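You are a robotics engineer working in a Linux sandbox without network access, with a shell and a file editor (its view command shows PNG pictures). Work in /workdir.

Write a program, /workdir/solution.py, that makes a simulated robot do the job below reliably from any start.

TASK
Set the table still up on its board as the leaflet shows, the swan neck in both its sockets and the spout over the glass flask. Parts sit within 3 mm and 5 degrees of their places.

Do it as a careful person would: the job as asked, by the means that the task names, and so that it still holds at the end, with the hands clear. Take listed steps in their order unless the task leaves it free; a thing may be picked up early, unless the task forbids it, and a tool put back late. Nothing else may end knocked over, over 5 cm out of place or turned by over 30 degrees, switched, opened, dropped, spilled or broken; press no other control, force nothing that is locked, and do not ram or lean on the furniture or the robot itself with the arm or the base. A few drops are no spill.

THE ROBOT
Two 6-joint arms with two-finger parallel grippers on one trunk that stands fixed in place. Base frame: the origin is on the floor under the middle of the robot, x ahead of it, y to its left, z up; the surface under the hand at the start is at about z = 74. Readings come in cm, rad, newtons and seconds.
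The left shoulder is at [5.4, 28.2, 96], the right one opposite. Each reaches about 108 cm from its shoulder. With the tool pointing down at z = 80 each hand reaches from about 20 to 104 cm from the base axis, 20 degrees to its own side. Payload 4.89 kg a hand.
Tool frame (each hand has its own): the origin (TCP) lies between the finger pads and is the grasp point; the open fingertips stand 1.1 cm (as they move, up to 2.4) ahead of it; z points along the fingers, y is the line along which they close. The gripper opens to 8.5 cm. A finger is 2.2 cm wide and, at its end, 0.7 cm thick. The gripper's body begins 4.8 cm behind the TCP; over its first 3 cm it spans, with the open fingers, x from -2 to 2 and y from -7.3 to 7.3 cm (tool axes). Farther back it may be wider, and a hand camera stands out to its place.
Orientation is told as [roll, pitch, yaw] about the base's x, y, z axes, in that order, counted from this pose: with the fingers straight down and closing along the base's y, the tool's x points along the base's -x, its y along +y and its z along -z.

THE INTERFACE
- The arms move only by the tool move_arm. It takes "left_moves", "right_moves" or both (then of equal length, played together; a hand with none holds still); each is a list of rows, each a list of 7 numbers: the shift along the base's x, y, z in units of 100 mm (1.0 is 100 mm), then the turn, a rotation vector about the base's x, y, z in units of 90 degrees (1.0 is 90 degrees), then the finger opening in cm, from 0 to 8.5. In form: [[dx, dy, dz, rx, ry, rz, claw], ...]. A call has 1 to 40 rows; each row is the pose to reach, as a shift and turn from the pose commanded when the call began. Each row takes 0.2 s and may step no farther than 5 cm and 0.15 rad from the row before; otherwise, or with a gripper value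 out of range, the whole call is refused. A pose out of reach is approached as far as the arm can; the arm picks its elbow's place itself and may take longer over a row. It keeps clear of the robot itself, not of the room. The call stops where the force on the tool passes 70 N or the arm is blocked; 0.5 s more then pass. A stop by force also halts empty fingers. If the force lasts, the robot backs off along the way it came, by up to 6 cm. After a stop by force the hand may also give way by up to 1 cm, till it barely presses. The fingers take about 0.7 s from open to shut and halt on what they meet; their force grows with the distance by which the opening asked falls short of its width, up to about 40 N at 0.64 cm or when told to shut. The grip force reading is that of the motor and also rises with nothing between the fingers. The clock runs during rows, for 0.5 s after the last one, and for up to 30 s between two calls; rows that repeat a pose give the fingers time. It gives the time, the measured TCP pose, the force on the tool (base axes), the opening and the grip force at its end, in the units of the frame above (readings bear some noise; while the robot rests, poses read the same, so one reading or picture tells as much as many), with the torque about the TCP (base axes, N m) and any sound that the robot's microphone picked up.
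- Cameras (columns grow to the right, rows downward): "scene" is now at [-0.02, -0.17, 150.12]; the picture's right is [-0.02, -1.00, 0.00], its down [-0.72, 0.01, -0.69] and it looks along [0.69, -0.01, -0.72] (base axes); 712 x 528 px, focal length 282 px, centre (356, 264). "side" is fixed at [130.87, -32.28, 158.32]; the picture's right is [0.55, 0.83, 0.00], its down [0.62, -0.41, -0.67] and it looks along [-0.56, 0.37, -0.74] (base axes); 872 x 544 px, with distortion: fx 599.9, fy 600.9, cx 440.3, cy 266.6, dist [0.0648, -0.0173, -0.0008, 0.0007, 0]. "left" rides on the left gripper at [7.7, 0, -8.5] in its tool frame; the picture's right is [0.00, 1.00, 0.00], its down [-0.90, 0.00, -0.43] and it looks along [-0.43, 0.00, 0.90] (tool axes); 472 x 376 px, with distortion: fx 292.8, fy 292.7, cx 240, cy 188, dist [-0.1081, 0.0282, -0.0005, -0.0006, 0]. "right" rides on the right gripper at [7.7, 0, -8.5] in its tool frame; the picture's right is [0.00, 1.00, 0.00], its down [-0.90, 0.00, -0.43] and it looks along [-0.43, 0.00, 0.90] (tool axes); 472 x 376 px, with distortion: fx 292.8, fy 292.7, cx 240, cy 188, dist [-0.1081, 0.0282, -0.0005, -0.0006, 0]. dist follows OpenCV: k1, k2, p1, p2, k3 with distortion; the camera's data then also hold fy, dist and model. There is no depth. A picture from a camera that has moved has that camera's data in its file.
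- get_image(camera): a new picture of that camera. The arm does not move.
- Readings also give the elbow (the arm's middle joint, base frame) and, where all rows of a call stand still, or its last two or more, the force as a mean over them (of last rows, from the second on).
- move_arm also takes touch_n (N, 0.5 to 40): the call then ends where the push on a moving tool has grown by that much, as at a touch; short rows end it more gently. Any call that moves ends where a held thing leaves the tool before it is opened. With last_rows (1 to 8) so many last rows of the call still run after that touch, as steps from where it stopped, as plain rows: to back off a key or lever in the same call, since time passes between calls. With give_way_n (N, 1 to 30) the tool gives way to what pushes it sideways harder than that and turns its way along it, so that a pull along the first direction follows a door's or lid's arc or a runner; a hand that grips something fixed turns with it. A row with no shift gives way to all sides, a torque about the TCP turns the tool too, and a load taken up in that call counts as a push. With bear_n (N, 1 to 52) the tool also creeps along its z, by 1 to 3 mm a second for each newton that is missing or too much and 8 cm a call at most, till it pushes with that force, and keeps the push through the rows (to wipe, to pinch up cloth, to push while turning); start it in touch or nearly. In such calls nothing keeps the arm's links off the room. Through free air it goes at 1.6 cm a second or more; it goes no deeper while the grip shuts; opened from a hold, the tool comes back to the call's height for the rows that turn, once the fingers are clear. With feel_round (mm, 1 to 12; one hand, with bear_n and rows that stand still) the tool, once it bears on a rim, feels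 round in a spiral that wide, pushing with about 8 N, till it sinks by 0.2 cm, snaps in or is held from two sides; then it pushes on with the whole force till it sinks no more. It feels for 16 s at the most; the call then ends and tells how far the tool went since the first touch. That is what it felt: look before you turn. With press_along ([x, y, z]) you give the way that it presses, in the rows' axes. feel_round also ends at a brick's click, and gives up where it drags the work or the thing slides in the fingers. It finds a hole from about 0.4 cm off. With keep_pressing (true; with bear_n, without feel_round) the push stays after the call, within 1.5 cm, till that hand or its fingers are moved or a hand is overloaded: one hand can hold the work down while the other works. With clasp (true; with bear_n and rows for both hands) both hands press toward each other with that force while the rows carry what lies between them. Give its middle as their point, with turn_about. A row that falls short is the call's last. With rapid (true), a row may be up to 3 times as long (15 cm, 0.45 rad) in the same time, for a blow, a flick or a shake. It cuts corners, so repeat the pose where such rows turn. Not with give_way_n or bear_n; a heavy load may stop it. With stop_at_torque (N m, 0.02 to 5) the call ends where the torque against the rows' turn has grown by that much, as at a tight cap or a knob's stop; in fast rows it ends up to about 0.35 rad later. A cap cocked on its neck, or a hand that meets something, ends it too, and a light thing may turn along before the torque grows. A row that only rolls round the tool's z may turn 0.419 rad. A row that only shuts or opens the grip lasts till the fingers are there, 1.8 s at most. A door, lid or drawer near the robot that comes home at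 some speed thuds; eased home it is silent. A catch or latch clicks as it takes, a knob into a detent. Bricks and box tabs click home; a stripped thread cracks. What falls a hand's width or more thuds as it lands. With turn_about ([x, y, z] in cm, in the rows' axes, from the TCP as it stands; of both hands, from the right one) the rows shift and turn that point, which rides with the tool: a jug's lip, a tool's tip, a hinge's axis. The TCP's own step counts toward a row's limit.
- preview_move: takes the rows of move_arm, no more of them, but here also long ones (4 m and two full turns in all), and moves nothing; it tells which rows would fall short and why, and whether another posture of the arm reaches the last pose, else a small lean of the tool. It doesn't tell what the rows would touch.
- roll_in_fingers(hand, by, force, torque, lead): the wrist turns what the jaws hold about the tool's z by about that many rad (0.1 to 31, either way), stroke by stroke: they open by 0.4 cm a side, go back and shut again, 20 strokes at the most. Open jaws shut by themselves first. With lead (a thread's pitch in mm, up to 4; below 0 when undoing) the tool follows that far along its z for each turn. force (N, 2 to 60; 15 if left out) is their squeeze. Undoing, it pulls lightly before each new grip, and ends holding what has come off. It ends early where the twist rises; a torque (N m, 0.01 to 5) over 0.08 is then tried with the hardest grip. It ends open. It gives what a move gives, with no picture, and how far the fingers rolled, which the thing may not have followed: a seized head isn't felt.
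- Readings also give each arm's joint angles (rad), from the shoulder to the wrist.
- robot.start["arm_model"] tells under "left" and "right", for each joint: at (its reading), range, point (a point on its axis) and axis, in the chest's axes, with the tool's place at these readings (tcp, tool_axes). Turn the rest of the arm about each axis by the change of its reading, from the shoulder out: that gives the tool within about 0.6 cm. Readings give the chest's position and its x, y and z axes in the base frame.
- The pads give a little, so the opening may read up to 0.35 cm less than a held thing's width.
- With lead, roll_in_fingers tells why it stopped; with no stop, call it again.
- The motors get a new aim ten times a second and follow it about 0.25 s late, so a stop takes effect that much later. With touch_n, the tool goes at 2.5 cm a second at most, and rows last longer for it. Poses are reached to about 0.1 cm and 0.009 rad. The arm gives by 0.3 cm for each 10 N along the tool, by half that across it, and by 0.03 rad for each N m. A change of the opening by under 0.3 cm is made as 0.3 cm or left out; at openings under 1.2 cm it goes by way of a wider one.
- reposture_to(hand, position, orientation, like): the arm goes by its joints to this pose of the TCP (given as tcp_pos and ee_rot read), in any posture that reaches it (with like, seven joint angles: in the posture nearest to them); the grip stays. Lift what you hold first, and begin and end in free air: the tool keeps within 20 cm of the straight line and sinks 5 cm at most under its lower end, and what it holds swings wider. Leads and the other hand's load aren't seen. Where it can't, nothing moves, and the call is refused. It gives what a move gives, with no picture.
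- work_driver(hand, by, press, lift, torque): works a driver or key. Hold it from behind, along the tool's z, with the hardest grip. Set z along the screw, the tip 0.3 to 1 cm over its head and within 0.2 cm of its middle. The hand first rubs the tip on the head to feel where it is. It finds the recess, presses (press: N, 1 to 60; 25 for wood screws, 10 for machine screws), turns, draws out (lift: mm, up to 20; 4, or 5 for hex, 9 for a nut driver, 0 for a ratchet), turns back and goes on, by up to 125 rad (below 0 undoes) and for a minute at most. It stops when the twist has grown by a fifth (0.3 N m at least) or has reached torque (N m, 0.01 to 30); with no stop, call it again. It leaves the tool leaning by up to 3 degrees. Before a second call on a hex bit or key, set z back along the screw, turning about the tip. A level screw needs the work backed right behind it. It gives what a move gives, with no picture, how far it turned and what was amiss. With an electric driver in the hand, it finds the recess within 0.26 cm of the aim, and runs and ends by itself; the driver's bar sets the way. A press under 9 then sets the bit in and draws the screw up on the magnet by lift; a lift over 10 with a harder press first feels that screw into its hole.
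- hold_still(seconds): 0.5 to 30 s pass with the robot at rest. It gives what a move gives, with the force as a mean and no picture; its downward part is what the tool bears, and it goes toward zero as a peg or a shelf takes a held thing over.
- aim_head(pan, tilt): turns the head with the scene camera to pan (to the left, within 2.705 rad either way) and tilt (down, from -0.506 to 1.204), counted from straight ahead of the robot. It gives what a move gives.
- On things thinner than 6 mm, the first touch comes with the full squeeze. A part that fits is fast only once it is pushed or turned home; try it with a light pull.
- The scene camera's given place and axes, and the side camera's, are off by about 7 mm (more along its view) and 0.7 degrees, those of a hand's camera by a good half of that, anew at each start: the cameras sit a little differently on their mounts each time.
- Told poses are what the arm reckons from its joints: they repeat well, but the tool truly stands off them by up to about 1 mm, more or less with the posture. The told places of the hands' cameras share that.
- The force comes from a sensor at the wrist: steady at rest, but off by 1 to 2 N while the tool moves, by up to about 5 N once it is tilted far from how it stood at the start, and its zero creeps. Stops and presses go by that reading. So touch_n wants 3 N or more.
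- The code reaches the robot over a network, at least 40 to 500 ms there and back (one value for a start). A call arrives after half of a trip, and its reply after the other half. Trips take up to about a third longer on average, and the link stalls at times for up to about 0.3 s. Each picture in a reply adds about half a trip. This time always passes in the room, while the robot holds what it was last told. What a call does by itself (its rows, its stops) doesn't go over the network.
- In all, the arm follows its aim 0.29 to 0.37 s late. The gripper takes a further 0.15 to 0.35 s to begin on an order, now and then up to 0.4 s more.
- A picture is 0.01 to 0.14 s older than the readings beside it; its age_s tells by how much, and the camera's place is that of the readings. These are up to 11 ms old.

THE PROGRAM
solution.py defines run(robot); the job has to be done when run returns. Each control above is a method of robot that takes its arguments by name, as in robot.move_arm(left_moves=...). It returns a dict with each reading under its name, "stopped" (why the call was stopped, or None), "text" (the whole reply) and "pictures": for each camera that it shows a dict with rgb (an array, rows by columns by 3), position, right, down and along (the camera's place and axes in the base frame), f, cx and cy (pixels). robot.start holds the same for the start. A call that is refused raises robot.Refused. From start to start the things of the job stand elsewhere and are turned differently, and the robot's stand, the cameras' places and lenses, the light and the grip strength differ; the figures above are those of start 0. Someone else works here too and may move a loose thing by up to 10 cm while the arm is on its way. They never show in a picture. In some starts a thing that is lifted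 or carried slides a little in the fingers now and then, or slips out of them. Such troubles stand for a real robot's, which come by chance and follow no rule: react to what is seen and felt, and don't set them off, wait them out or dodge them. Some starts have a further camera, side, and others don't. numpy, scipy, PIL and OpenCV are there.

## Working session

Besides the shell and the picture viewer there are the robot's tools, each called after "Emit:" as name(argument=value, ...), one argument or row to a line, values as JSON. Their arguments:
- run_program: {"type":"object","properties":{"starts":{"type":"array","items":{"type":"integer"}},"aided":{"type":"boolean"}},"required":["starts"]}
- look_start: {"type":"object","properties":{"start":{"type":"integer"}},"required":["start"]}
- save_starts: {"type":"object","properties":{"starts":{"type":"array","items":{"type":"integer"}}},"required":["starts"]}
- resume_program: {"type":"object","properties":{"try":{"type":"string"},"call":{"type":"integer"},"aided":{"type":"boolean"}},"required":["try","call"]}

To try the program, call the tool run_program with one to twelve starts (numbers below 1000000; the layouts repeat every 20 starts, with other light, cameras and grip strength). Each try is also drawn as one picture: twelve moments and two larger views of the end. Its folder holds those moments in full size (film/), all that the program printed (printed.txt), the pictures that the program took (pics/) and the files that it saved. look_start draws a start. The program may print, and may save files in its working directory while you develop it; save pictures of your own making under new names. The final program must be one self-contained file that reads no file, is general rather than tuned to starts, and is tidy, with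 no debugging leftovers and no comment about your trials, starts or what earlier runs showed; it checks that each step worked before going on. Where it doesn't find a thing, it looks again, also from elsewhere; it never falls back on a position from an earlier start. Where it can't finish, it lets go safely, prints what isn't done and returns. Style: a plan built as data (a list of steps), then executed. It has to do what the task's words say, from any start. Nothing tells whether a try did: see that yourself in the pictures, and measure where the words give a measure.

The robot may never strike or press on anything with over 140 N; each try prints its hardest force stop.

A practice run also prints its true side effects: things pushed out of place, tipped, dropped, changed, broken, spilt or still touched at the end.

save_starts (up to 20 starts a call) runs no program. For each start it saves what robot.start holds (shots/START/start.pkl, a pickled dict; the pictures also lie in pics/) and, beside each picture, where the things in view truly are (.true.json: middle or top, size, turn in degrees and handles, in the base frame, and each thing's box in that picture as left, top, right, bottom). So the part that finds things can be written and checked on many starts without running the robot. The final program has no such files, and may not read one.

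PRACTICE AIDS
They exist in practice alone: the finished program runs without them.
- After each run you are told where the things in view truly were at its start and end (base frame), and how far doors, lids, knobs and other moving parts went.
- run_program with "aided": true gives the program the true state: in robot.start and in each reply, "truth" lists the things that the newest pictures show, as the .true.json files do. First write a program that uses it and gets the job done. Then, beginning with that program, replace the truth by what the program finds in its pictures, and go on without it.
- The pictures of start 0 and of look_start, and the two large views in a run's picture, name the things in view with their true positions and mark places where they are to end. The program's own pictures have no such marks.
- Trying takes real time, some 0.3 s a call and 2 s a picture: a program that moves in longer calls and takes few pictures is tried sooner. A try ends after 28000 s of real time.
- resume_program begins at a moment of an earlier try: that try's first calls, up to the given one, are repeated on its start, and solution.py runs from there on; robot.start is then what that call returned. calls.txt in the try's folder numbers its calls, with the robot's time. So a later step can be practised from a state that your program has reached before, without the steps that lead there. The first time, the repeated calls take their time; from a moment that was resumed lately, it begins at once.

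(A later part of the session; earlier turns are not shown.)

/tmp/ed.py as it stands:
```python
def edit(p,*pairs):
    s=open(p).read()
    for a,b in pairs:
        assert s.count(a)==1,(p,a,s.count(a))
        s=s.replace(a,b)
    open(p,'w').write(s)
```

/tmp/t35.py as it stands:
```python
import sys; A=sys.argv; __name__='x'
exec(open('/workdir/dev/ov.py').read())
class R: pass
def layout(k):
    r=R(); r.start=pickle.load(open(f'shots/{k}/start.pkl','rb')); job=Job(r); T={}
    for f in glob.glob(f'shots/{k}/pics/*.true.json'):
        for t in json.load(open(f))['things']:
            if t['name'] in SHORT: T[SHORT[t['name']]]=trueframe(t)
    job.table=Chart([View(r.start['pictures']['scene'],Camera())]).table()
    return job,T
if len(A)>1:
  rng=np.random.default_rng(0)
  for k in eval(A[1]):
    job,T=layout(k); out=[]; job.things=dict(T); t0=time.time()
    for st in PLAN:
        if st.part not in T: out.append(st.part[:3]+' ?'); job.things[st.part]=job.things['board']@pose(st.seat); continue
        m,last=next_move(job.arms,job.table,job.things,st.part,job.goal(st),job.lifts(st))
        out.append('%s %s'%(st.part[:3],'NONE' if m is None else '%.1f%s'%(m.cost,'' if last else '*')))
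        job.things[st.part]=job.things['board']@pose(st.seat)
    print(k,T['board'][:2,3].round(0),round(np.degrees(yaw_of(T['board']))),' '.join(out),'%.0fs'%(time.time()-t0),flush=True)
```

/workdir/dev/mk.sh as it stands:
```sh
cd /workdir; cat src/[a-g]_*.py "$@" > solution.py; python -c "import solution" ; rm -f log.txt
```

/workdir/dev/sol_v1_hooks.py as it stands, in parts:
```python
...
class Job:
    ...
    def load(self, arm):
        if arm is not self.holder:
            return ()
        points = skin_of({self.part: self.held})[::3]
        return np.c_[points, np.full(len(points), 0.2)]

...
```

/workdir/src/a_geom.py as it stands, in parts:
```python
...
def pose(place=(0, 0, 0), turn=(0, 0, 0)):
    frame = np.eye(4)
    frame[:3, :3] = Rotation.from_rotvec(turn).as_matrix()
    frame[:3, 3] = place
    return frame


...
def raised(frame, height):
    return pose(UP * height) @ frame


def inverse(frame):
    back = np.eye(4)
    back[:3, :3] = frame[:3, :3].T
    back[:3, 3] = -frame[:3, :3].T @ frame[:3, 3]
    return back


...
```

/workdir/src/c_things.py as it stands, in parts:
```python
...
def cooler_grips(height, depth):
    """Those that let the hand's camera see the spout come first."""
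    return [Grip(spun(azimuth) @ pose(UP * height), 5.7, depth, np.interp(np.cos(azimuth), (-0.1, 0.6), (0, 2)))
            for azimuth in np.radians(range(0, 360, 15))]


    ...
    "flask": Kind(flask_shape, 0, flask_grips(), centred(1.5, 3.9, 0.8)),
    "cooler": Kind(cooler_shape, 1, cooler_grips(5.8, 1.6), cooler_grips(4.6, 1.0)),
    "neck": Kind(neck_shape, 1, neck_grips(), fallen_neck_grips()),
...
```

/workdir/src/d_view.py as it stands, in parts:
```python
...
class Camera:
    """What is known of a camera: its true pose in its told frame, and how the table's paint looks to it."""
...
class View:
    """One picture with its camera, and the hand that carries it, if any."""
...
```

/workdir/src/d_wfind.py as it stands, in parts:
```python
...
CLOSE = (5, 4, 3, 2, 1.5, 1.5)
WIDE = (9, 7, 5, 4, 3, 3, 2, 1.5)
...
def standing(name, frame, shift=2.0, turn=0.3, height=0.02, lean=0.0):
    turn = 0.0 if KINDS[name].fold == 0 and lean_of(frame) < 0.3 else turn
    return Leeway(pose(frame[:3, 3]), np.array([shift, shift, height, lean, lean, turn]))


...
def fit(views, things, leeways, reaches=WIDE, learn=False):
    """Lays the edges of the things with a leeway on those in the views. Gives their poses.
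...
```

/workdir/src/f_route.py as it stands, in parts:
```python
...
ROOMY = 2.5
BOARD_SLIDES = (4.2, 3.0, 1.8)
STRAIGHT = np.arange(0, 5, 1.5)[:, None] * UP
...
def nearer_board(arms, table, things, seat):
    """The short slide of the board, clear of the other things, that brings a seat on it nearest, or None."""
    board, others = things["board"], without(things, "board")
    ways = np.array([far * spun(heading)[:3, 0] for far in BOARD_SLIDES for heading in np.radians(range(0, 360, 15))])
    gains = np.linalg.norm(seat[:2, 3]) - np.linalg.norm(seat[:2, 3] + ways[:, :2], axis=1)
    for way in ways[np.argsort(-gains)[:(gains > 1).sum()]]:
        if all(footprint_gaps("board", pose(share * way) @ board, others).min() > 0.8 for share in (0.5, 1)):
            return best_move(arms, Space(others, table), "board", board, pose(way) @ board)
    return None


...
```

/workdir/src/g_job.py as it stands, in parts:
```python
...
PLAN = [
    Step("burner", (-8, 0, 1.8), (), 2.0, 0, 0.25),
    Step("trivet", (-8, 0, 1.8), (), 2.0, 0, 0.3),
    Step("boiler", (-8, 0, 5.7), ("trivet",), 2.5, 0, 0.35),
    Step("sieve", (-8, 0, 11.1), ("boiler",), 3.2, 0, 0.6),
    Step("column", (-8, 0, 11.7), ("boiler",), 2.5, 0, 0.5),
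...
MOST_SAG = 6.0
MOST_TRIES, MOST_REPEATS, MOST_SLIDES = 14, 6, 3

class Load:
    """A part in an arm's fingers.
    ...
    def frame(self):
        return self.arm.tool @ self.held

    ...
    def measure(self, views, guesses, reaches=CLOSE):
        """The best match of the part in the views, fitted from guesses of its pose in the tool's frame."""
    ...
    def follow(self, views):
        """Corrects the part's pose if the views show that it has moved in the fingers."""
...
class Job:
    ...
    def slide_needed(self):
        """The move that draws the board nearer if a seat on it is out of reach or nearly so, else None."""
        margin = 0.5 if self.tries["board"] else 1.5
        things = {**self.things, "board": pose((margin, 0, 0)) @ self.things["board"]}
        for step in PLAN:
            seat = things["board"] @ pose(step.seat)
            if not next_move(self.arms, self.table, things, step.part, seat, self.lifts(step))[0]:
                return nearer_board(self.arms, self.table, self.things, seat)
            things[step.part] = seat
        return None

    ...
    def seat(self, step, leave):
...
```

View /workdir/runs/035_start47/film.png

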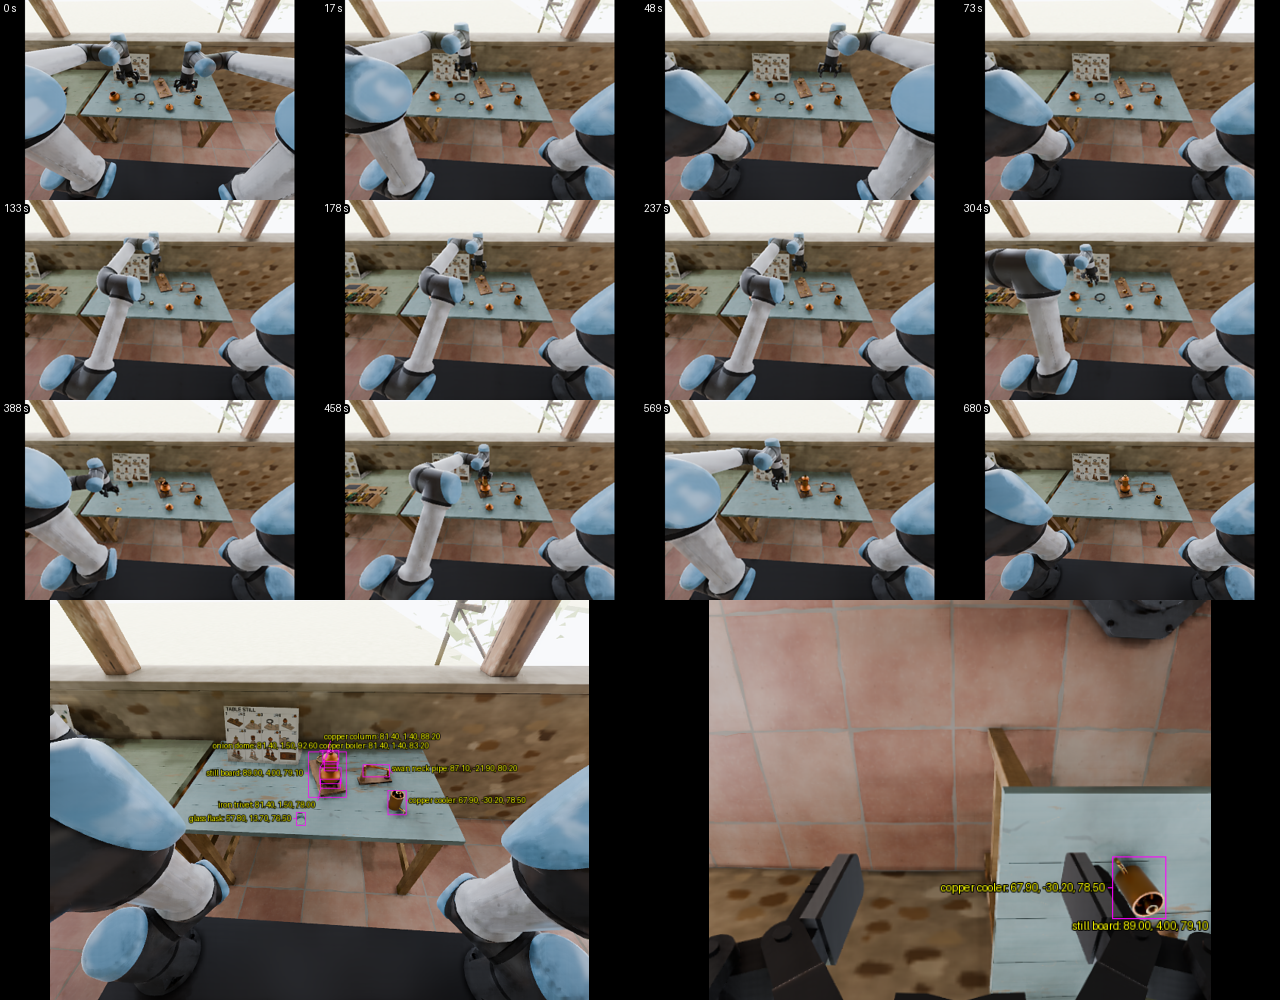

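```bash
cd /workdir; cat runs/035_start49/printed.txt; awk '{printf "%s:%s:%s ",$1,int($2),substr($4,1,1)}' runs/035_start49/calls.txt | cut -c1500-; echo; ls runs/035_start49/pics/*.png | xargs -n1 basename | tr '\n' ' '; echo; ls runs/035_start49/film; cat runs/035_start49/pics/009_left.json
```

```text
Setback: the flask is not where it was.
Setback: the arm did not arrive.
Setback: the arm did not arrive.
The still is set up.
55:h 166:357:m 167:357:g 168:368:m 169:368:g 170:371:m 171:371:g 172:375:m 173:377:m 174:378:h 175:379:g 176:383:m 177:384:m 178:385:h 179:385:g 180:392:m 181:393:m 182:394:h 183:394:g 184:404:m 185:404:g 186:407:m 187:407:g 188:409:m 189:413:m 190:414:g 191:416:m 192:417:h 193:417:g 194:419:m 195:426:m 196:426:g 197:428:m 198:428:g 199:430:m 200:432:m 201:433:h 202:433:g 203:435:m 204:436:h 205:439:m 206:439:g 207:445:m 208:445:g 209:448:m 210:448:g 211:449:m 212:454:m 213:454:g 214:457:m 215:458:h 216:458:g 217:460:m 218:466:m 219:474:m 220:482:m 221:484:m 222:492:m 223:494:m 224:495:h 225:498:m 226:501:m 227:503:m 228:504:h 229:506:m 230:509:m 231:510:m 232:511:h 233:511:g 234:516:m 235:517:m 236:518:h 237:518:g 238:525:m 239:526:m 240:527:h 241:527:g 242:534:m 243:534:g 244:537:m 245:537:g 246:539:m 247:544:m 248:544:g 249:547:m 250:548:h 251:548:g 252:550:m 253:552:m 254:559:m 255:559:g 256:561:m 257:567:m 258:568:h 259:568:g 260:570:m 261:571:h 262:574:m 263:574:g 264:582:m 265:582:g 266:585:m 267:585:g 268:587:m 269:591:m 270:591:g 271:593:m 272:594:h 273:594:g 274:596:m 275:603:m 276:608:m 277:609:h 278:609:g 279:609:g 280:613:m 281:619:m 282:620:h 283:620:g 284:620:g 285:624:m 286:625:h 287:630:m 288:633:m 289:633:g 290:636:m 291:638:m 292:639:h 293:639:g 294:643:m 295:644:m 296:645:h 297:645:g 298:652:m 299:653:m 300:654:h 301:654:g 302:660:m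 303:661:m 304:662:h 305:662:g 306:666:m 307:667:m 308:668:h 309:668:g 310:675:m 311:676:m 312:677:h 313:677:g 314:679:m 315:684:m 

000_left.png 000_right.png 000_scene.png 000_side.png 006_scene.png 008_left.png 011_left.png 013_left.png 016_left.png 018_left.png 021_left.png 023_left.png 027_right.png 030_right.png 032_right.png 035_right.png 037_right.png 040_right.png 042_right.png 047_right.png 049_right.png 053_right.png 056_right.png 060_right.png 065_right.png 069_right.png 075_left.png 077_left.png 081_left.png 084_left.png 088_left.png 092_left.png 097_left.png 099_left.png 102_left.png 105_left.png 108_left.png 113_left.png 118_left.png 122_left.png 124_left.png 127_left.png 130_left.png 133_left.png 137_left.png 141_left.png 146_left.png 151_right.png 153_right.png 156_right.png 159_right.png 164_right.png 168_right.png 173_right.png 175_right.png 177_right.png 180_right.png 184_right.png 187_right.png 192_right.png 196_right.png 198_right.png 201_right.png 205_right.png 209_right.png 214_right.png 216_right.png 218_right.png 222_right.png 225_right.png 228_right.png 230_right.png 234_right.png 239_right.png 241_right.png 243_right.png 246_right.png 249_right.png 268_right.png 272_right.png 277_right.png 279_right.png 281_right.png 284_right.png 287_right.png 292_right.png 296_right.png 300_right.png 302_right.png 304_right.png 308_right.png 311_right.png 316_right.png 317_left.png 321_right.png 322_left.png 328_right.png 332_right.png 336_right.png 340_right.png 345_right.png 349_right.png 353_right.png 
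00_0s.png
01_22s.png
02_52s.png
03_106s.png
04_144s.png
05_185s.png
06_237s.png
07_299s.png
08_372s.png
09_436s.png
10_559s.png
11_684s.pngcat: runs/035_start49/pics/009_left.json: No such file or directory
```

View /workdir/runs/035_start49/film.png

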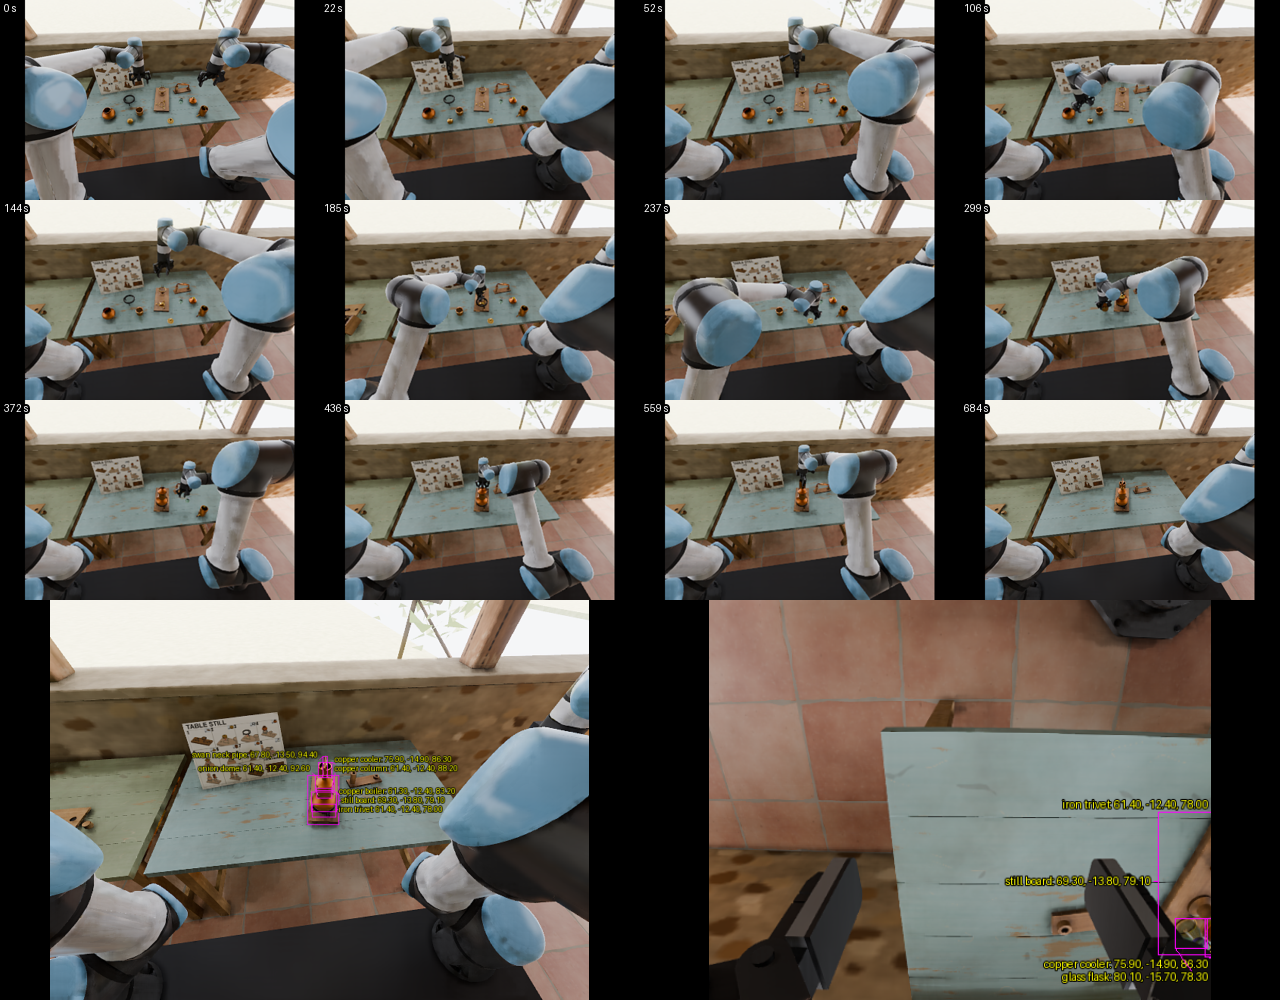

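```bash
cd /workdir; cat > solution.py <<'E'
def run(robot):
    print(robot.start["text"][:1800])
E
```

```text
(no output)
```

Emit:
resume_program(
  try="runs/035_start49",
  call=218,
)

```text
start 49: the program ran to its end; ended at 467 s after 0 calls; force stops 0; side effects: alembic cooler is still touched; picture: runs/036_start49/film.png
truly, at the start (base frame, cm): still board middle [69.3, -13.8, 79.1], turned -10.0 degrees; spirit burner middle [48.3, 14.3, 75.7], turned 93.0 degrees; iron trivet middle [69.6, 15.7, 76.2], turned 90.0 degrees; copper boiler middle [56.8, 31.6, 77.5], turned -6.0 degrees; brass sieve middle [45.3, -17.3, 75.7], turned -25.0 degrees; copper column middle [55.6, 6.7, 76.5], turned 1.0 degrees; onion dome middle [62.6, -41.1, 76.9], turned -127.0 degrees; copper cooler middle [48.1, -43.1, 78.5], turned 116.0 degrees; swan neck pipe middle [78.5, -35.7, 80.2], turned -81.0 degrees; glass flask middle [63.2, -30.3, 76.5], turned 100.0 degrees; leaflet middle [94.9, 24.3, 87.3], turned -81.0 degrees; pipe rest middle [78.5, -35.7, 77.7], turned -81.0 degrees
truly, at the end (base frame, cm): still board middle [69.3, -13.8, 79.1], turned -10.0 degrees; spirit burner middle [61.4, -12.4, 77.5], turned 68.0 degrees; iron trivet middle [61.4, -12.4, 78.0], turned -10.0 degrees; copper boiler middle [61.3, -12.4, 83.2], turned -47.0 degrees; brass sieve middle [61.4, -12.4, 86.8], turned 26.0 degrees; copper column middle [61.4, -12.4, 88.2], turned -9.0 degrees; onion dome middle [61.4, -12.4, 92.6], turned -91.0 degrees; copper cooler middle [64.7, -27.6, 78.5], turned -89.0 degrees; swan neck pipe middle [78.5, -35.7, 80.2], turned -81.0 degrees; glass flask middle [80.1, -15.7, 78.3], turned 98.0 degrees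; pipe rest middle [78.5, -35.7, 77.7], turned -81.0 degrees
time: 466.9
left_tcp_pos: [37.95, 62.03, 111.99]
left_ee_rot: [0.007, -0.004, 0.003]
left_wrist_force: [-0.3, -0.2, -0.7]
left_torque: [0.0, 0.0, 0.01]
left_grip_width: 8.5
left_grip_force: 0.0
left_joint angles: [-0.922, -0.339, 0.0, 1.908, 1.578, 1.573, -0.918]
left_elbow: [-2.0, 30.41, 136.09]
right_tcp_pos: [64.19, -26.36, 83.44]
right_ee_rot: [0.004, -0.003, 0.841]
right_wrist_force: [-1.2, -2.2, 2.7]
right_torque: [0.01, -0.09, -0.02]
right_grip_width: 5.63
right_grip_force: 44.3
right_joint angles: [0.037, 0.476, 0.0, 1.822, 2.3, 1.567, -0.805]
right_elbow: [25.51, -40.6, 133.69]
right joints allow a turn about the tool's z of: [3.84, -2.269]
chest position: [-0.01, -0.01, 96.0]
chest axes: [[1.0, 0.0, 0.0001], [0.0, 1.0, 0.0], [-0.0001, 0.0, 1.0]]
head pan, tilt: [-0.127, 0.836]
```

Emit:
resume_program(
  try="runs/035_start49",
  call=219,
)

```text
start 49: the program ran to its end; ended at 474 s after 0 calls; force stops 0; side effects: alembic cooler is still touched; picture: runs/037_start49/film.png
truly, at the start (base frame, cm): still board middle [69.3, -13.8, 79.1], turned -10.0 degrees; spirit burner middle [48.3, 14.3, 75.7], turned 93.0 degrees; iron trivet middle [69.6, 15.7, 76.2], turned 90.0 degrees; copper boiler middle [56.8, 31.6, 77.5], turned -6.0 degrees; brass sieve middle [45.3, -17.3, 75.7], turned -25.0 degrees; copper column middle [55.6, 6.7, 76.5], turned 1.0 degrees; onion dome middle [62.6, -41.1, 76.9], turned -127.0 degrees; copper cooler middle [48.1, -43.1, 78.5], turned 116.0 degrees; swan neck pipe middle [78.5, -35.7, 80.2], turned -81.0 degrees; glass flask middle [63.2, -30.3, 76.5], turned 100.0 degrees; leaflet middle [94.9, 24.3, 87.3], turned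 -81.0 degrees; pipe rest middle [78.5, -35.7, 77.7], turned -81.0 degrees
truly, at the end (base frame, cm): still board middle [69.3, -13.8, 79.1], turned -10.0 degrees; spirit burner middle [61.4, -12.4, 77.5], turned 68.0 degrees; iron trivet middle [61.4, -12.4, 78.0], turned -10.0 degrees; copper boiler middle [61.3, -12.4, 83.2], turned -47.0 degrees; copper column middle [61.4, -12.4, 88.2], turned -9.0 degrees; onion dome middle [61.4, -12.4, 92.6], turned -91.0 degrees; copper cooler middle [75.5, -14.1, 86.8], turned 3.0 degrees; swan neck pipe middle [78.5, -35.7, 80.2], turned -81.0 degrees; glass flask middle [80.1, -15.7, 78.3], turned 98.0 degrees; pipe rest middle [78.5, -35.7, 77.7], turned -81.0 degrees; brood frame middle [52.0, 87.3, 79.3], turned -90.0 degrees; leaflet middle [94.9, 24.3, 87.3], turned -81.0 degrees
time: 474.2
left_tcp_pos: [37.92, 62.03, 112.0]
left_ee_rot: [0.007, -0.004, 0.003]
left_wrist_force: [-0.1, 0.0, -0.6]
left_torque: [-0.02, 0.01, 0.0]
left_grip_width: 8.5
left_grip_force: 0.0
left_joint angles: [-0.922, -0.339, 0.0, 1.908, 1.578, 1.573, -0.918]
left_elbow: [-2.0, 30.41, 136.09]
right_tcp_pos: [74.35, -14.73, 91.72]
right_ee_rot: [-0.012, 0.009, 2.433]
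right_wrist_force: [1.4, -3.0, 20.0]
right_torque: [0.15, -0.05, -0.1]
right_grip_width: 5.63
right_grip_force: 44.1
right_joint angles: [0.195, 0.646, 0.0, 1.297, 1.955, 1.569, -2.236]
right_elbow: [30.91, -36.3, 129.99]
right joints allow a turn about the tool's z of: [5.236, -0.698]
chest position: [-0.04, -0.01, 96.0]
chest axes: [[1.0, 0.0, 0.0004], [0.0, 1.0, 0.0], [-0.0004, 0.0, 1.0]]
head pan, tilt: [-0.127, 0.836]
```

Emit:
resume_program(
  try="runs/035_start49",
  call=220,
)

```text
start 49: the program ran to its end; ended at 483 s after 0 calls; force stops 0; side effects: alembic cooler is still touched; picture: runs/038_start49/film.png
truly, at the start (base frame, cm): still board middle [69.3, -13.8, 79.1], turned -10.0 degrees; spirit burner middle [48.3, 14.3, 75.7], turned 93.0 degrees; iron trivet middle [69.6, 15.7, 76.2], turned 90.0 degrees; copper boiler middle [56.8, 31.6, 77.5], turned -6.0 degrees; brass sieve middle [45.3, -17.3, 75.7], turned -25.0 degrees; copper column middle [55.6, 6.7, 76.5], turned 1.0 degrees; onion dome middle [62.6, -41.1, 76.9], turned -127.0 degrees; copper cooler middle [48.1, -43.1, 78.5], turned 116.0 degrees; swan neck pipe middle [78.5, -35.7, 80.2], turned -81.0 degrees; glass flask middle [63.2, -30.3, 76.5], turned 100.0 degrees; leaflet middle [94.9, 24.3, 87.3], turned -81.0 degrees; pipe rest middle [78.5, -35.7, 77.7], turned -81.0 degrees
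truly, at the end (base frame, cm): still board middle [69.3, -13.8, 79.1], turned -10.0 degrees; spirit burner middle [61.4, -12.4, 77.5], turned 68.0 degrees; iron trivet middle [61.4, -12.4, 78.0], turned -10.0 degrees; copper boiler middle [61.3, -12.4, 83.2], turned -47.0 degrees; copper column middle [61.4, -12.4, 88.2], turned -9.0 degrees; onion dome middle [61.4, -12.4, 92.6], turned -91.0 degrees; copper cooler middle [60.6, 6.9, 82.5], turned -106.0 degrees; swan neck pipe middle [78.5, -35.7, 80.2], turned -81.0 degrees; glass flask middle [80.1, -15.7, 78.3], turned 98.0 degrees; leaflet middle [94.9, 24.3, 87.3], turned -81.0 degrees; brood frame middle [52.0, 87.3, 79.3], turned -90.0 degrees
time: 482.7
left_tcp_pos: [37.97, 62.03, 111.98]
left_ee_rot: [0.007, -0.004, 0.003]
left_wrist_force: [-0.6, -0.3, -0.6]
left_torque: [0.02, -0.05, 0.0]
left_grip_width: 8.5
left_grip_force: 0.0
left_joint angles: [-0.922, -0.339, 0.0, 1.908, 1.578, 1.573, -0.918]
left_elbow: [-2.0, 30.41, 136.09]
right_tcp_pos: [60.24, 8.1, 87.47]
right_ee_rot: [0.009, -0.01, 0.529]
right_wrist_force: [-0.3, -0.3, -1.7]
right_torque: [0.01, -0.01, 0.01]
right_grip_width: 5.63
right_grip_force: 43.6
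right_joint angles: [0.56, 0.691, 0.0, 1.333, 2.035, 1.562, 0.031]
right_elbow: [28.61, -27.0, 128.69]
right joints allow a turn about the tool's z of: [2.967, -2.967]
chest position: [0.01, -0.01, 96.0]
chest axes: [[1.0, 0.0, -0.0001], [0.0, 1.0, 0.0], [0.0001, 0.0, 1.0]]
head pan, tilt: [-0.127, 0.836]
```

```bash
cd /workdir; cat > solution.py <<'E'
import pickle
def run(robot):
    p = robot.get_image(camera="right")["pictures"]["right"]
    pickle.dump((dict(p), {k: v for k, v in robot.start.items() if k.startswith("right")}), open("after.pkl", "wb"))
E
```

```text
(no output)
```

Emit:
resume_program(
  try="runs/035_start49",
  call=218,
)

```text
start 49: the program ran to its end; ended at 467 s after 1 calls; force stops 0; side effects: alembic cooler is still touched; picture: runs/039_start49/film.png
truly, at the start (base frame, cm): still board middle [69.3, -13.8, 79.1], turned -10.0 degrees; spirit burner middle [48.3, 14.3, 75.7], turned 93.0 degrees; iron trivet middle [69.6, 15.7, 76.2], turned 90.0 degrees; copper boiler middle [56.8, 31.6, 77.5], turned -6.0 degrees; brass sieve middle [45.3, -17.3, 75.7], turned -25.0 degrees; copper column middle [55.6, 6.7, 76.5], turned 1.0 degrees; onion dome middle [62.6, -41.1, 76.9], turned -127.0 degrees; copper cooler middle [48.1, -43.1, 78.5], turned 116.0 degrees; swan neck pipe middle [78.5, -35.7, 80.2], turned -81.0 degrees; glass flask middle [63.2, -30.3, 76.5], turned 100.0 degrees; leaflet middle [94.9, 24.3, 87.3], turned -81.0 degrees; pipe rest middle [78.5, -35.7, 77.7], turned -81.0 degrees
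truly, at the end (base frame, cm): still board middle [69.3, -13.8, 79.1], turned -10.0 degrees; spirit burner middle [61.4, -12.4, 77.5], turned 68.0 degrees; iron trivet middle [61.4, -12.4, 78.0], turned -10.0 degrees; copper boiler middle [61.3, -12.4, 83.2], turned -47.0 degrees; copper column middle [61.4, -12.4, 88.2], turned -9.0 degrees; onion dome middle [61.4, -12.4, 92.6], turned -91.0 degrees; copper cooler middle [64.7, -27.6, 78.5], turned -89.0 degrees; swan neck pipe middle [78.5, -35.7, 80.2], turned -81.0 degrees; glass flask middle [80.1, -15.7, 78.3], turned 98.0 degrees; pipe rest middle [78.5, -35.7, 77.7], turned -81.0 degrees; brood frame middle [52.0, 87.3, 79.3], turned -90.0 degrees
```

Emit:
resume_program(
  try="runs/035_start49",
  call=215,
)

```text
start 49: the program ran to its end; ended at 459 s after 1 calls; force stops 0; side effects: alembic cooler is still touched; picture: runs/040_start49/film.png
truly, at the start (base frame, cm): still board middle [69.3, -13.8, 79.1], turned -10.0 degrees; spirit burner middle [48.3, 14.3, 75.7], turned 93.0 degrees; iron trivet middle [69.6, 15.7, 76.2], turned 90.0 degrees; copper boiler middle [56.8, 31.6, 77.5], turned -6.0 degrees; brass sieve middle [45.3, -17.3, 75.7], turned -25.0 degrees; copper column middle [55.6, 6.7, 76.5], turned 1.0 degrees; onion dome middle [62.6, -41.1, 76.9], turned -127.0 degrees; copper cooler middle [48.1, -43.1, 78.5], turned 116.0 degrees; swan neck pipe middle [78.5, -35.7, 80.2], turned -81.0 degrees; glass flask middle [63.2, -30.3, 76.5], turned 100.0 degrees; leaflet middle [94.9, 24.3, 87.3], turned -81.0 degrees; pipe rest middle [78.5, -35.7, 77.7], turned -81.0 degrees
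truly, at the end (base frame, cm): still board middle [69.3, -13.8, 79.1], turned -10.0 degrees; spirit burner middle [61.4, -12.4, 77.5], turned 68.0 degrees; iron trivet middle [61.4, -12.4, 78.0], turned -10.0 degrees; copper boiler middle [61.3, -12.4, 83.2], turned -47.0 degrees; brass sieve middle [61.4, -12.4, 86.8], turned 26.0 degrees; copper column middle [61.4, -12.4, 88.2], turned -9.0 degrees; onion dome middle [61.4, -12.4, 92.6], turned -91.0 degrees; copper cooler middle [48.1, -43.1, 78.5], turned 116.0 degrees; swan neck pipe middle [78.5, -35.7, 80.2], turned -81.0 degrees; glass flask middle [80.1, -15.7, 78.3], turned 98.0 degrees; pipe rest middle [78.5, -35.7, 77.7], turned -81.0 degrees
```

```bash
cd /workdir; cat > /tmp/t43.py <<'E'
import sys; A1=sys.argv[:]; sys.argv=sys.argv[:1]; exec(open('/tmp/t35.py').read())
job,T=layout(9); arm=job.arms[1]; cam=Camera()
for st in PLAN[:7]: T[st.part]=T['board']@pose(st.seat)
def at(run):
    p,r=pickle.load(open(f'runs/{run}_start49/after.pkl','rb')); arm.reading=r; arm.aim=arm.tool; return View(p,cam,arm.tool,arm.opening)
v=at('040'); T.update(fit([v],T,{'cooler':standing('cooler',T['cooler'])},CLOSE)); f=T.pop('cooler')
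for sl in (np.arange(0,1.7,.4),np.arange(0,3.7,.4)):
    SLIDES=sl; v=at('040'); L=Load(arm,'cooler',f,v,T); print('seen',L.seen.edges,L.held[:3,3]); v=at('039'); t0=time.time()
    print([round(L.measure([v],[inverse(arm.tool)@raised(L.frame,-s)],WIDE).edges,2) for s in sl])
    L.follow([v]); print(L.slid,L.frame[:3,3].round(2),time.time()-t0)
E
python /tmp/t43.py
```

```text
seen 0.40348645882025264 [0.07711662 0.14376905 6.15855104]
[np.float64(0.28), np.float64(0.29), np.float64(0.32), np.float64(0.33), np.float64(0.35)]
True [ 64.13 -26.08  75.43] 1.0871105194091797
seen 0.40562610646100256 [0.07711662 0.14376905 6.15855104]
[np.float64(0.28), np.float64(0.28), np.float64(0.31), np.float64(0.33), np.float64(0.35), np.float64(0.38), np.float64(0.39), np.float64(0.3), np.float64(0.33), np.float64(0.33)]
True [ 64.13 -26.22  74.78] 1.6908111572265625
```

```bash
cd /workdir; python - <<'E'
exec(open('/tmp/ed.py').read())
edit('src/c_things.py',('cooler_grips(5.8, 1.6)','cooler_grips(6.5, 1.6)'))
edit('src/g_job.py',('= 14, 6, 3','= 14, 6, 6'),('margin = 0.5 if','margin = 0.7 if'))
edit('src/f_route.py',
('''    gains = np.linalg.norm(seat[:2, 3]) - np.linalg.norm(seat[:2, 3] + ways[:, :2], axis=1)
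''','''    gains = np.linalg.norm(seat[:2, 3]) - np.maximum(np.linalg.norm(seat[:2, 3] + ways[:, :2], axis=1), NEAR_ENOUGH)
'''),
('BOARD_SLIDES = (4.2, 3.0, 1.8)','BOARD_SLIDES, NEAR_ENOUGH = (4.2, 3.0, 1.8), 78.0'))
import json,glob
for run,lo,hi in (('52',60,135),('55',255,400)):
    for f in sorted(glob.glob(f'runs/035_start{run}/pics/*.json')):
        n=int(f.split('/')[-1][:3])
        if lo<=n<=hi: d=json.load(open(f)); print(f.split('/')[-1][:5],[round(x,1) for x in d['position']],end='; ')
    print('\n')
E
```

```text
064_l [63.9, 8.8, 87.2]; 068_l [63.9, 8.8, 92.8]; 071_l [72.7, 15.2, 102.4]; 073_l [72.8, 15.2, 91.8]; 077_l [72.8, 15.2, 87.3]; 080_l [72.7, 15.2, 87.2]; 084_l [65.0, -1.5, 91.2]; 086_l [65.6, -2.5, 91.5]; 088_l [64.3, -2.0, 91.3]; 095_l [64.3, -1.9, 89.7]; 098_l [64.3, -2.0, 91.2]; 100_l [64.5, -1.8, 91.3]; 107_l [64.5, -1.8, 89.7]; 109_l [64.6, -1.8, 91.2]; 111_l [63.4, -1.8, 90.8]; 118_l [63.5, -1.8, 89.4]; 131_l [62.4, 27.6, 106.6]; 

258_r [66.3, -2.1, 96.5]; 262_r [66.3, -2.1, 104.3]; 265_r [91.3, -40.6, 107.5]; 267_r [91.3, -40.6, 96.9]; 270_r [91.2, -40.5, 91.0]; 273_r [91.2, -40.5, 91.0]; 279_r [71.6, -5.2, 107.9]; 280_l [79.9, 24.9, 119.4]; 282_r [71.4, -6.4, 108.6]; 283_l [79.9, 24.9, 119.4]; 288_r [71.3, -6.4, 107.2]; 289_l [79.9, 24.9, 119.4]; 291_r [71.4, -6.4, 108.7]; 292_l [79.9, 24.9, 119.4]; 295_r [71.7, -6.4, 108.5]; 296_l [79.9, 24.9, 119.4]; 301_r [71.7, -6.4, 107.2]; 302_l [79.9, 24.9, 119.4]; 304_r [71.7, -6.4, 108.7]; 305_l [79.9, 24.9, 119.4]; 307_r [71.1, -6.4, 108.5]; 308_l [79.9, 24.9, 119.4]; 314_r [71.1, -6.4, 107.2]; 315_l [79.9, 24.9, 119.4]; 321_r [92.5, -40.6, 94.2]; 322_l [60.5, -15.3, 111.1]; 325_r [91.5, -40.2, 94.9]; 326_l [60.5, -15.3, 111.1]; 338_r [76.2, -33.8, 110.0]; 343_r [89.0, -45.9, 110.0]; 347_r [85.8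, -19.0, 110.0]; 349_r [91.2, -40.4, 107.5]; 351_r [91.2, -40.5, 97.0]; 354_r [91.2, -40.5, 90.9]; 358_r [91.2, -40.5, 91.0]; 363_r [71.5, -5.2, 107.9]; 364_l [79.9, 24.9, 119.4]; 369_r [71.5, -5.2, 105.2]; 370_l [79.8, 24.9, 119.4]; 376_r [71.5, -5.2, 111.3]; 380_r [67.8, -10.1, 112.0]; 384_r [83.9, -16.9, 112.1]; 388_r [71.5, 7.0, 112.1]; 392_r [66.2, -10.4, 113.3]; 397_r [82.5, -17.1, 113.3]; 
```

```bash
cd /workdir; python - <<'E'
import cv2,numpy as np,glob
def sheet(fs,out,cols=3):
    ims=[]
    for f in fs:
        im=cv2.imread(glob.glob(f+'*.png')[0])[::-1,::-1]; im=(255*(im/255.)**.75).astype(np.uint8).copy(); cv2.putText(im,f[-3:],(5,20),0,.7,(0,255,255),2); ims.append(im)
    cv2.imwrite(out,np.vstack([np.hstack(ims[i:i+cols]) for i in range(0,len(ims),cols)]))
sheet([f'runs/035_start52/pics/{n:03d}' for n in (80,84,86,88,95,118)],'dev/a.png')
sheet([f'runs/035_start55/pics/{n:03d}' for n in (273,279,288,280,289,364)],'dev/b.png')
E
```

```text
(no output)
```

View /workdir/dev/a.png

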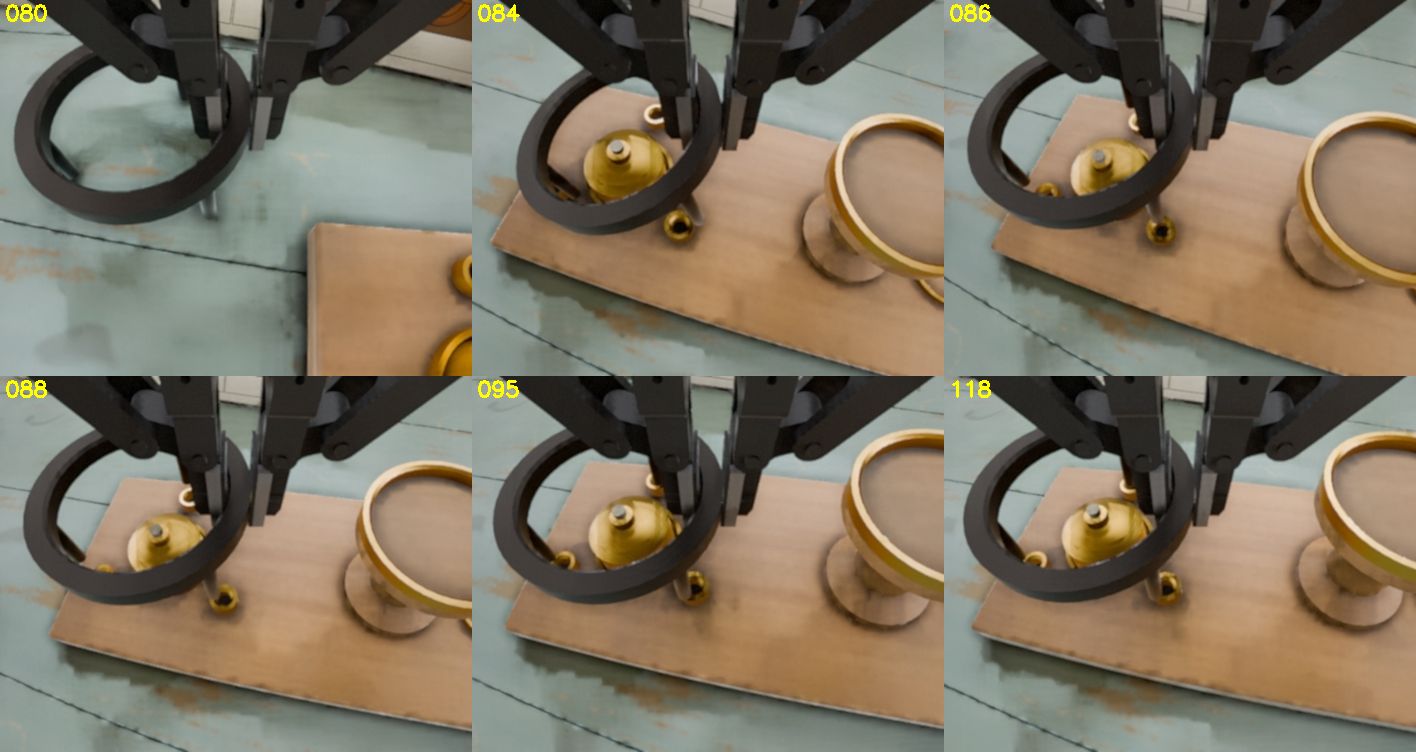

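View /workdir/dev/b.png

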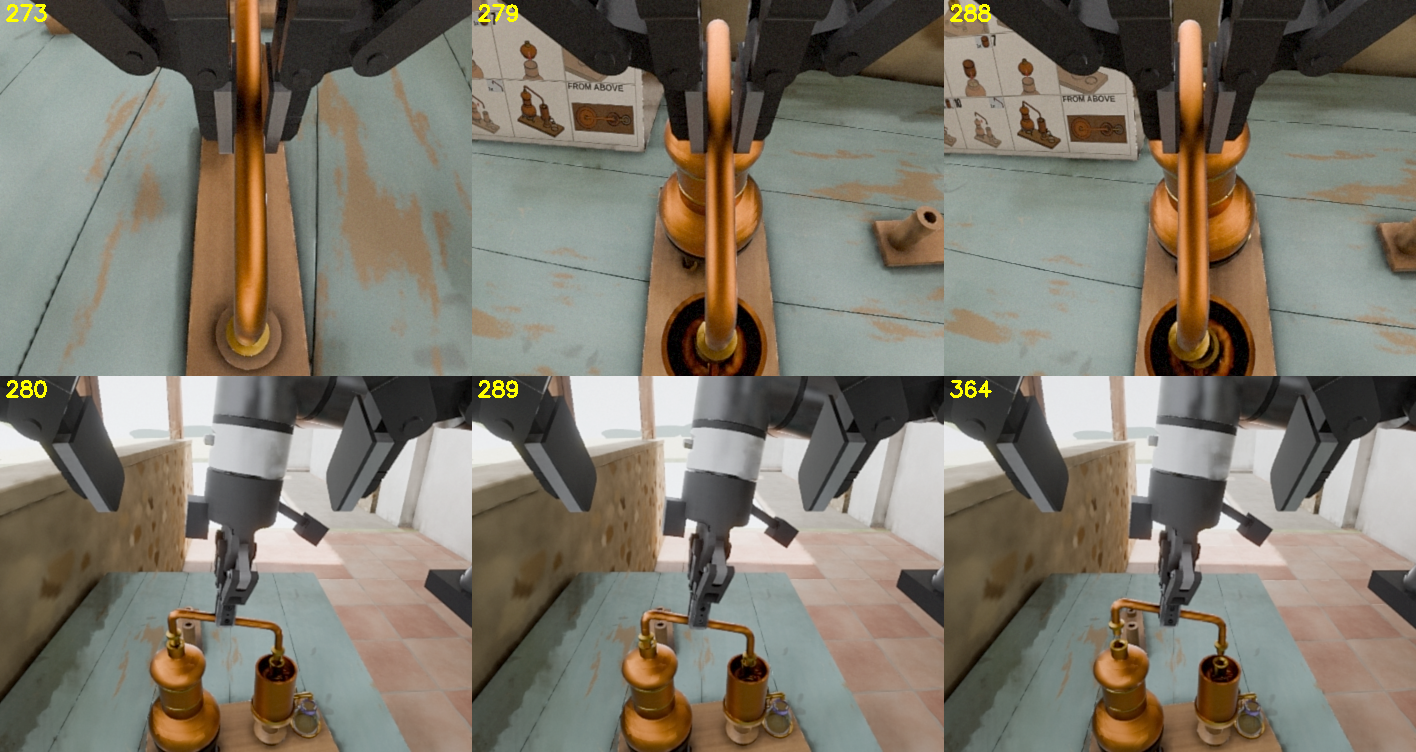

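```bash
cd /workdir; sh dev/mk.sh; awk 'length>120' solution.py | wc -l; cp solution.py /tmp/sol_clean_3.py; python /tmp/t35.py '(7,13,15,16)'
```

```text
0
7 [89.  4.] 20 bur 2.4 tri 0.9 boi 0.2 sie 1.7 col 0.7 dom 0.4 fla 11.6 coo 3.2 nec 1.5 10s
13 [83. -1.] -100 bur 2.5 tri 0.9 boi 0.2 sie 1.7 col 0.7 dom 0.4 fla 3.2 coo 2.8 nec 1.2 7s
15 [78. -4.] -171 bur 3.5 tri 1.2 boi 0.6 sie 2.1 col 1.3 dom 0.9 fla 5.5 coo 0.2 nec 0.5 3s
16 [82. -5.] 96 bur 2.4 tri 1.5 boi 0.2 sie 1.5 col 1.6 dom 0.2 fla 4.8 coo 0.8 nec 1.0 6s
```

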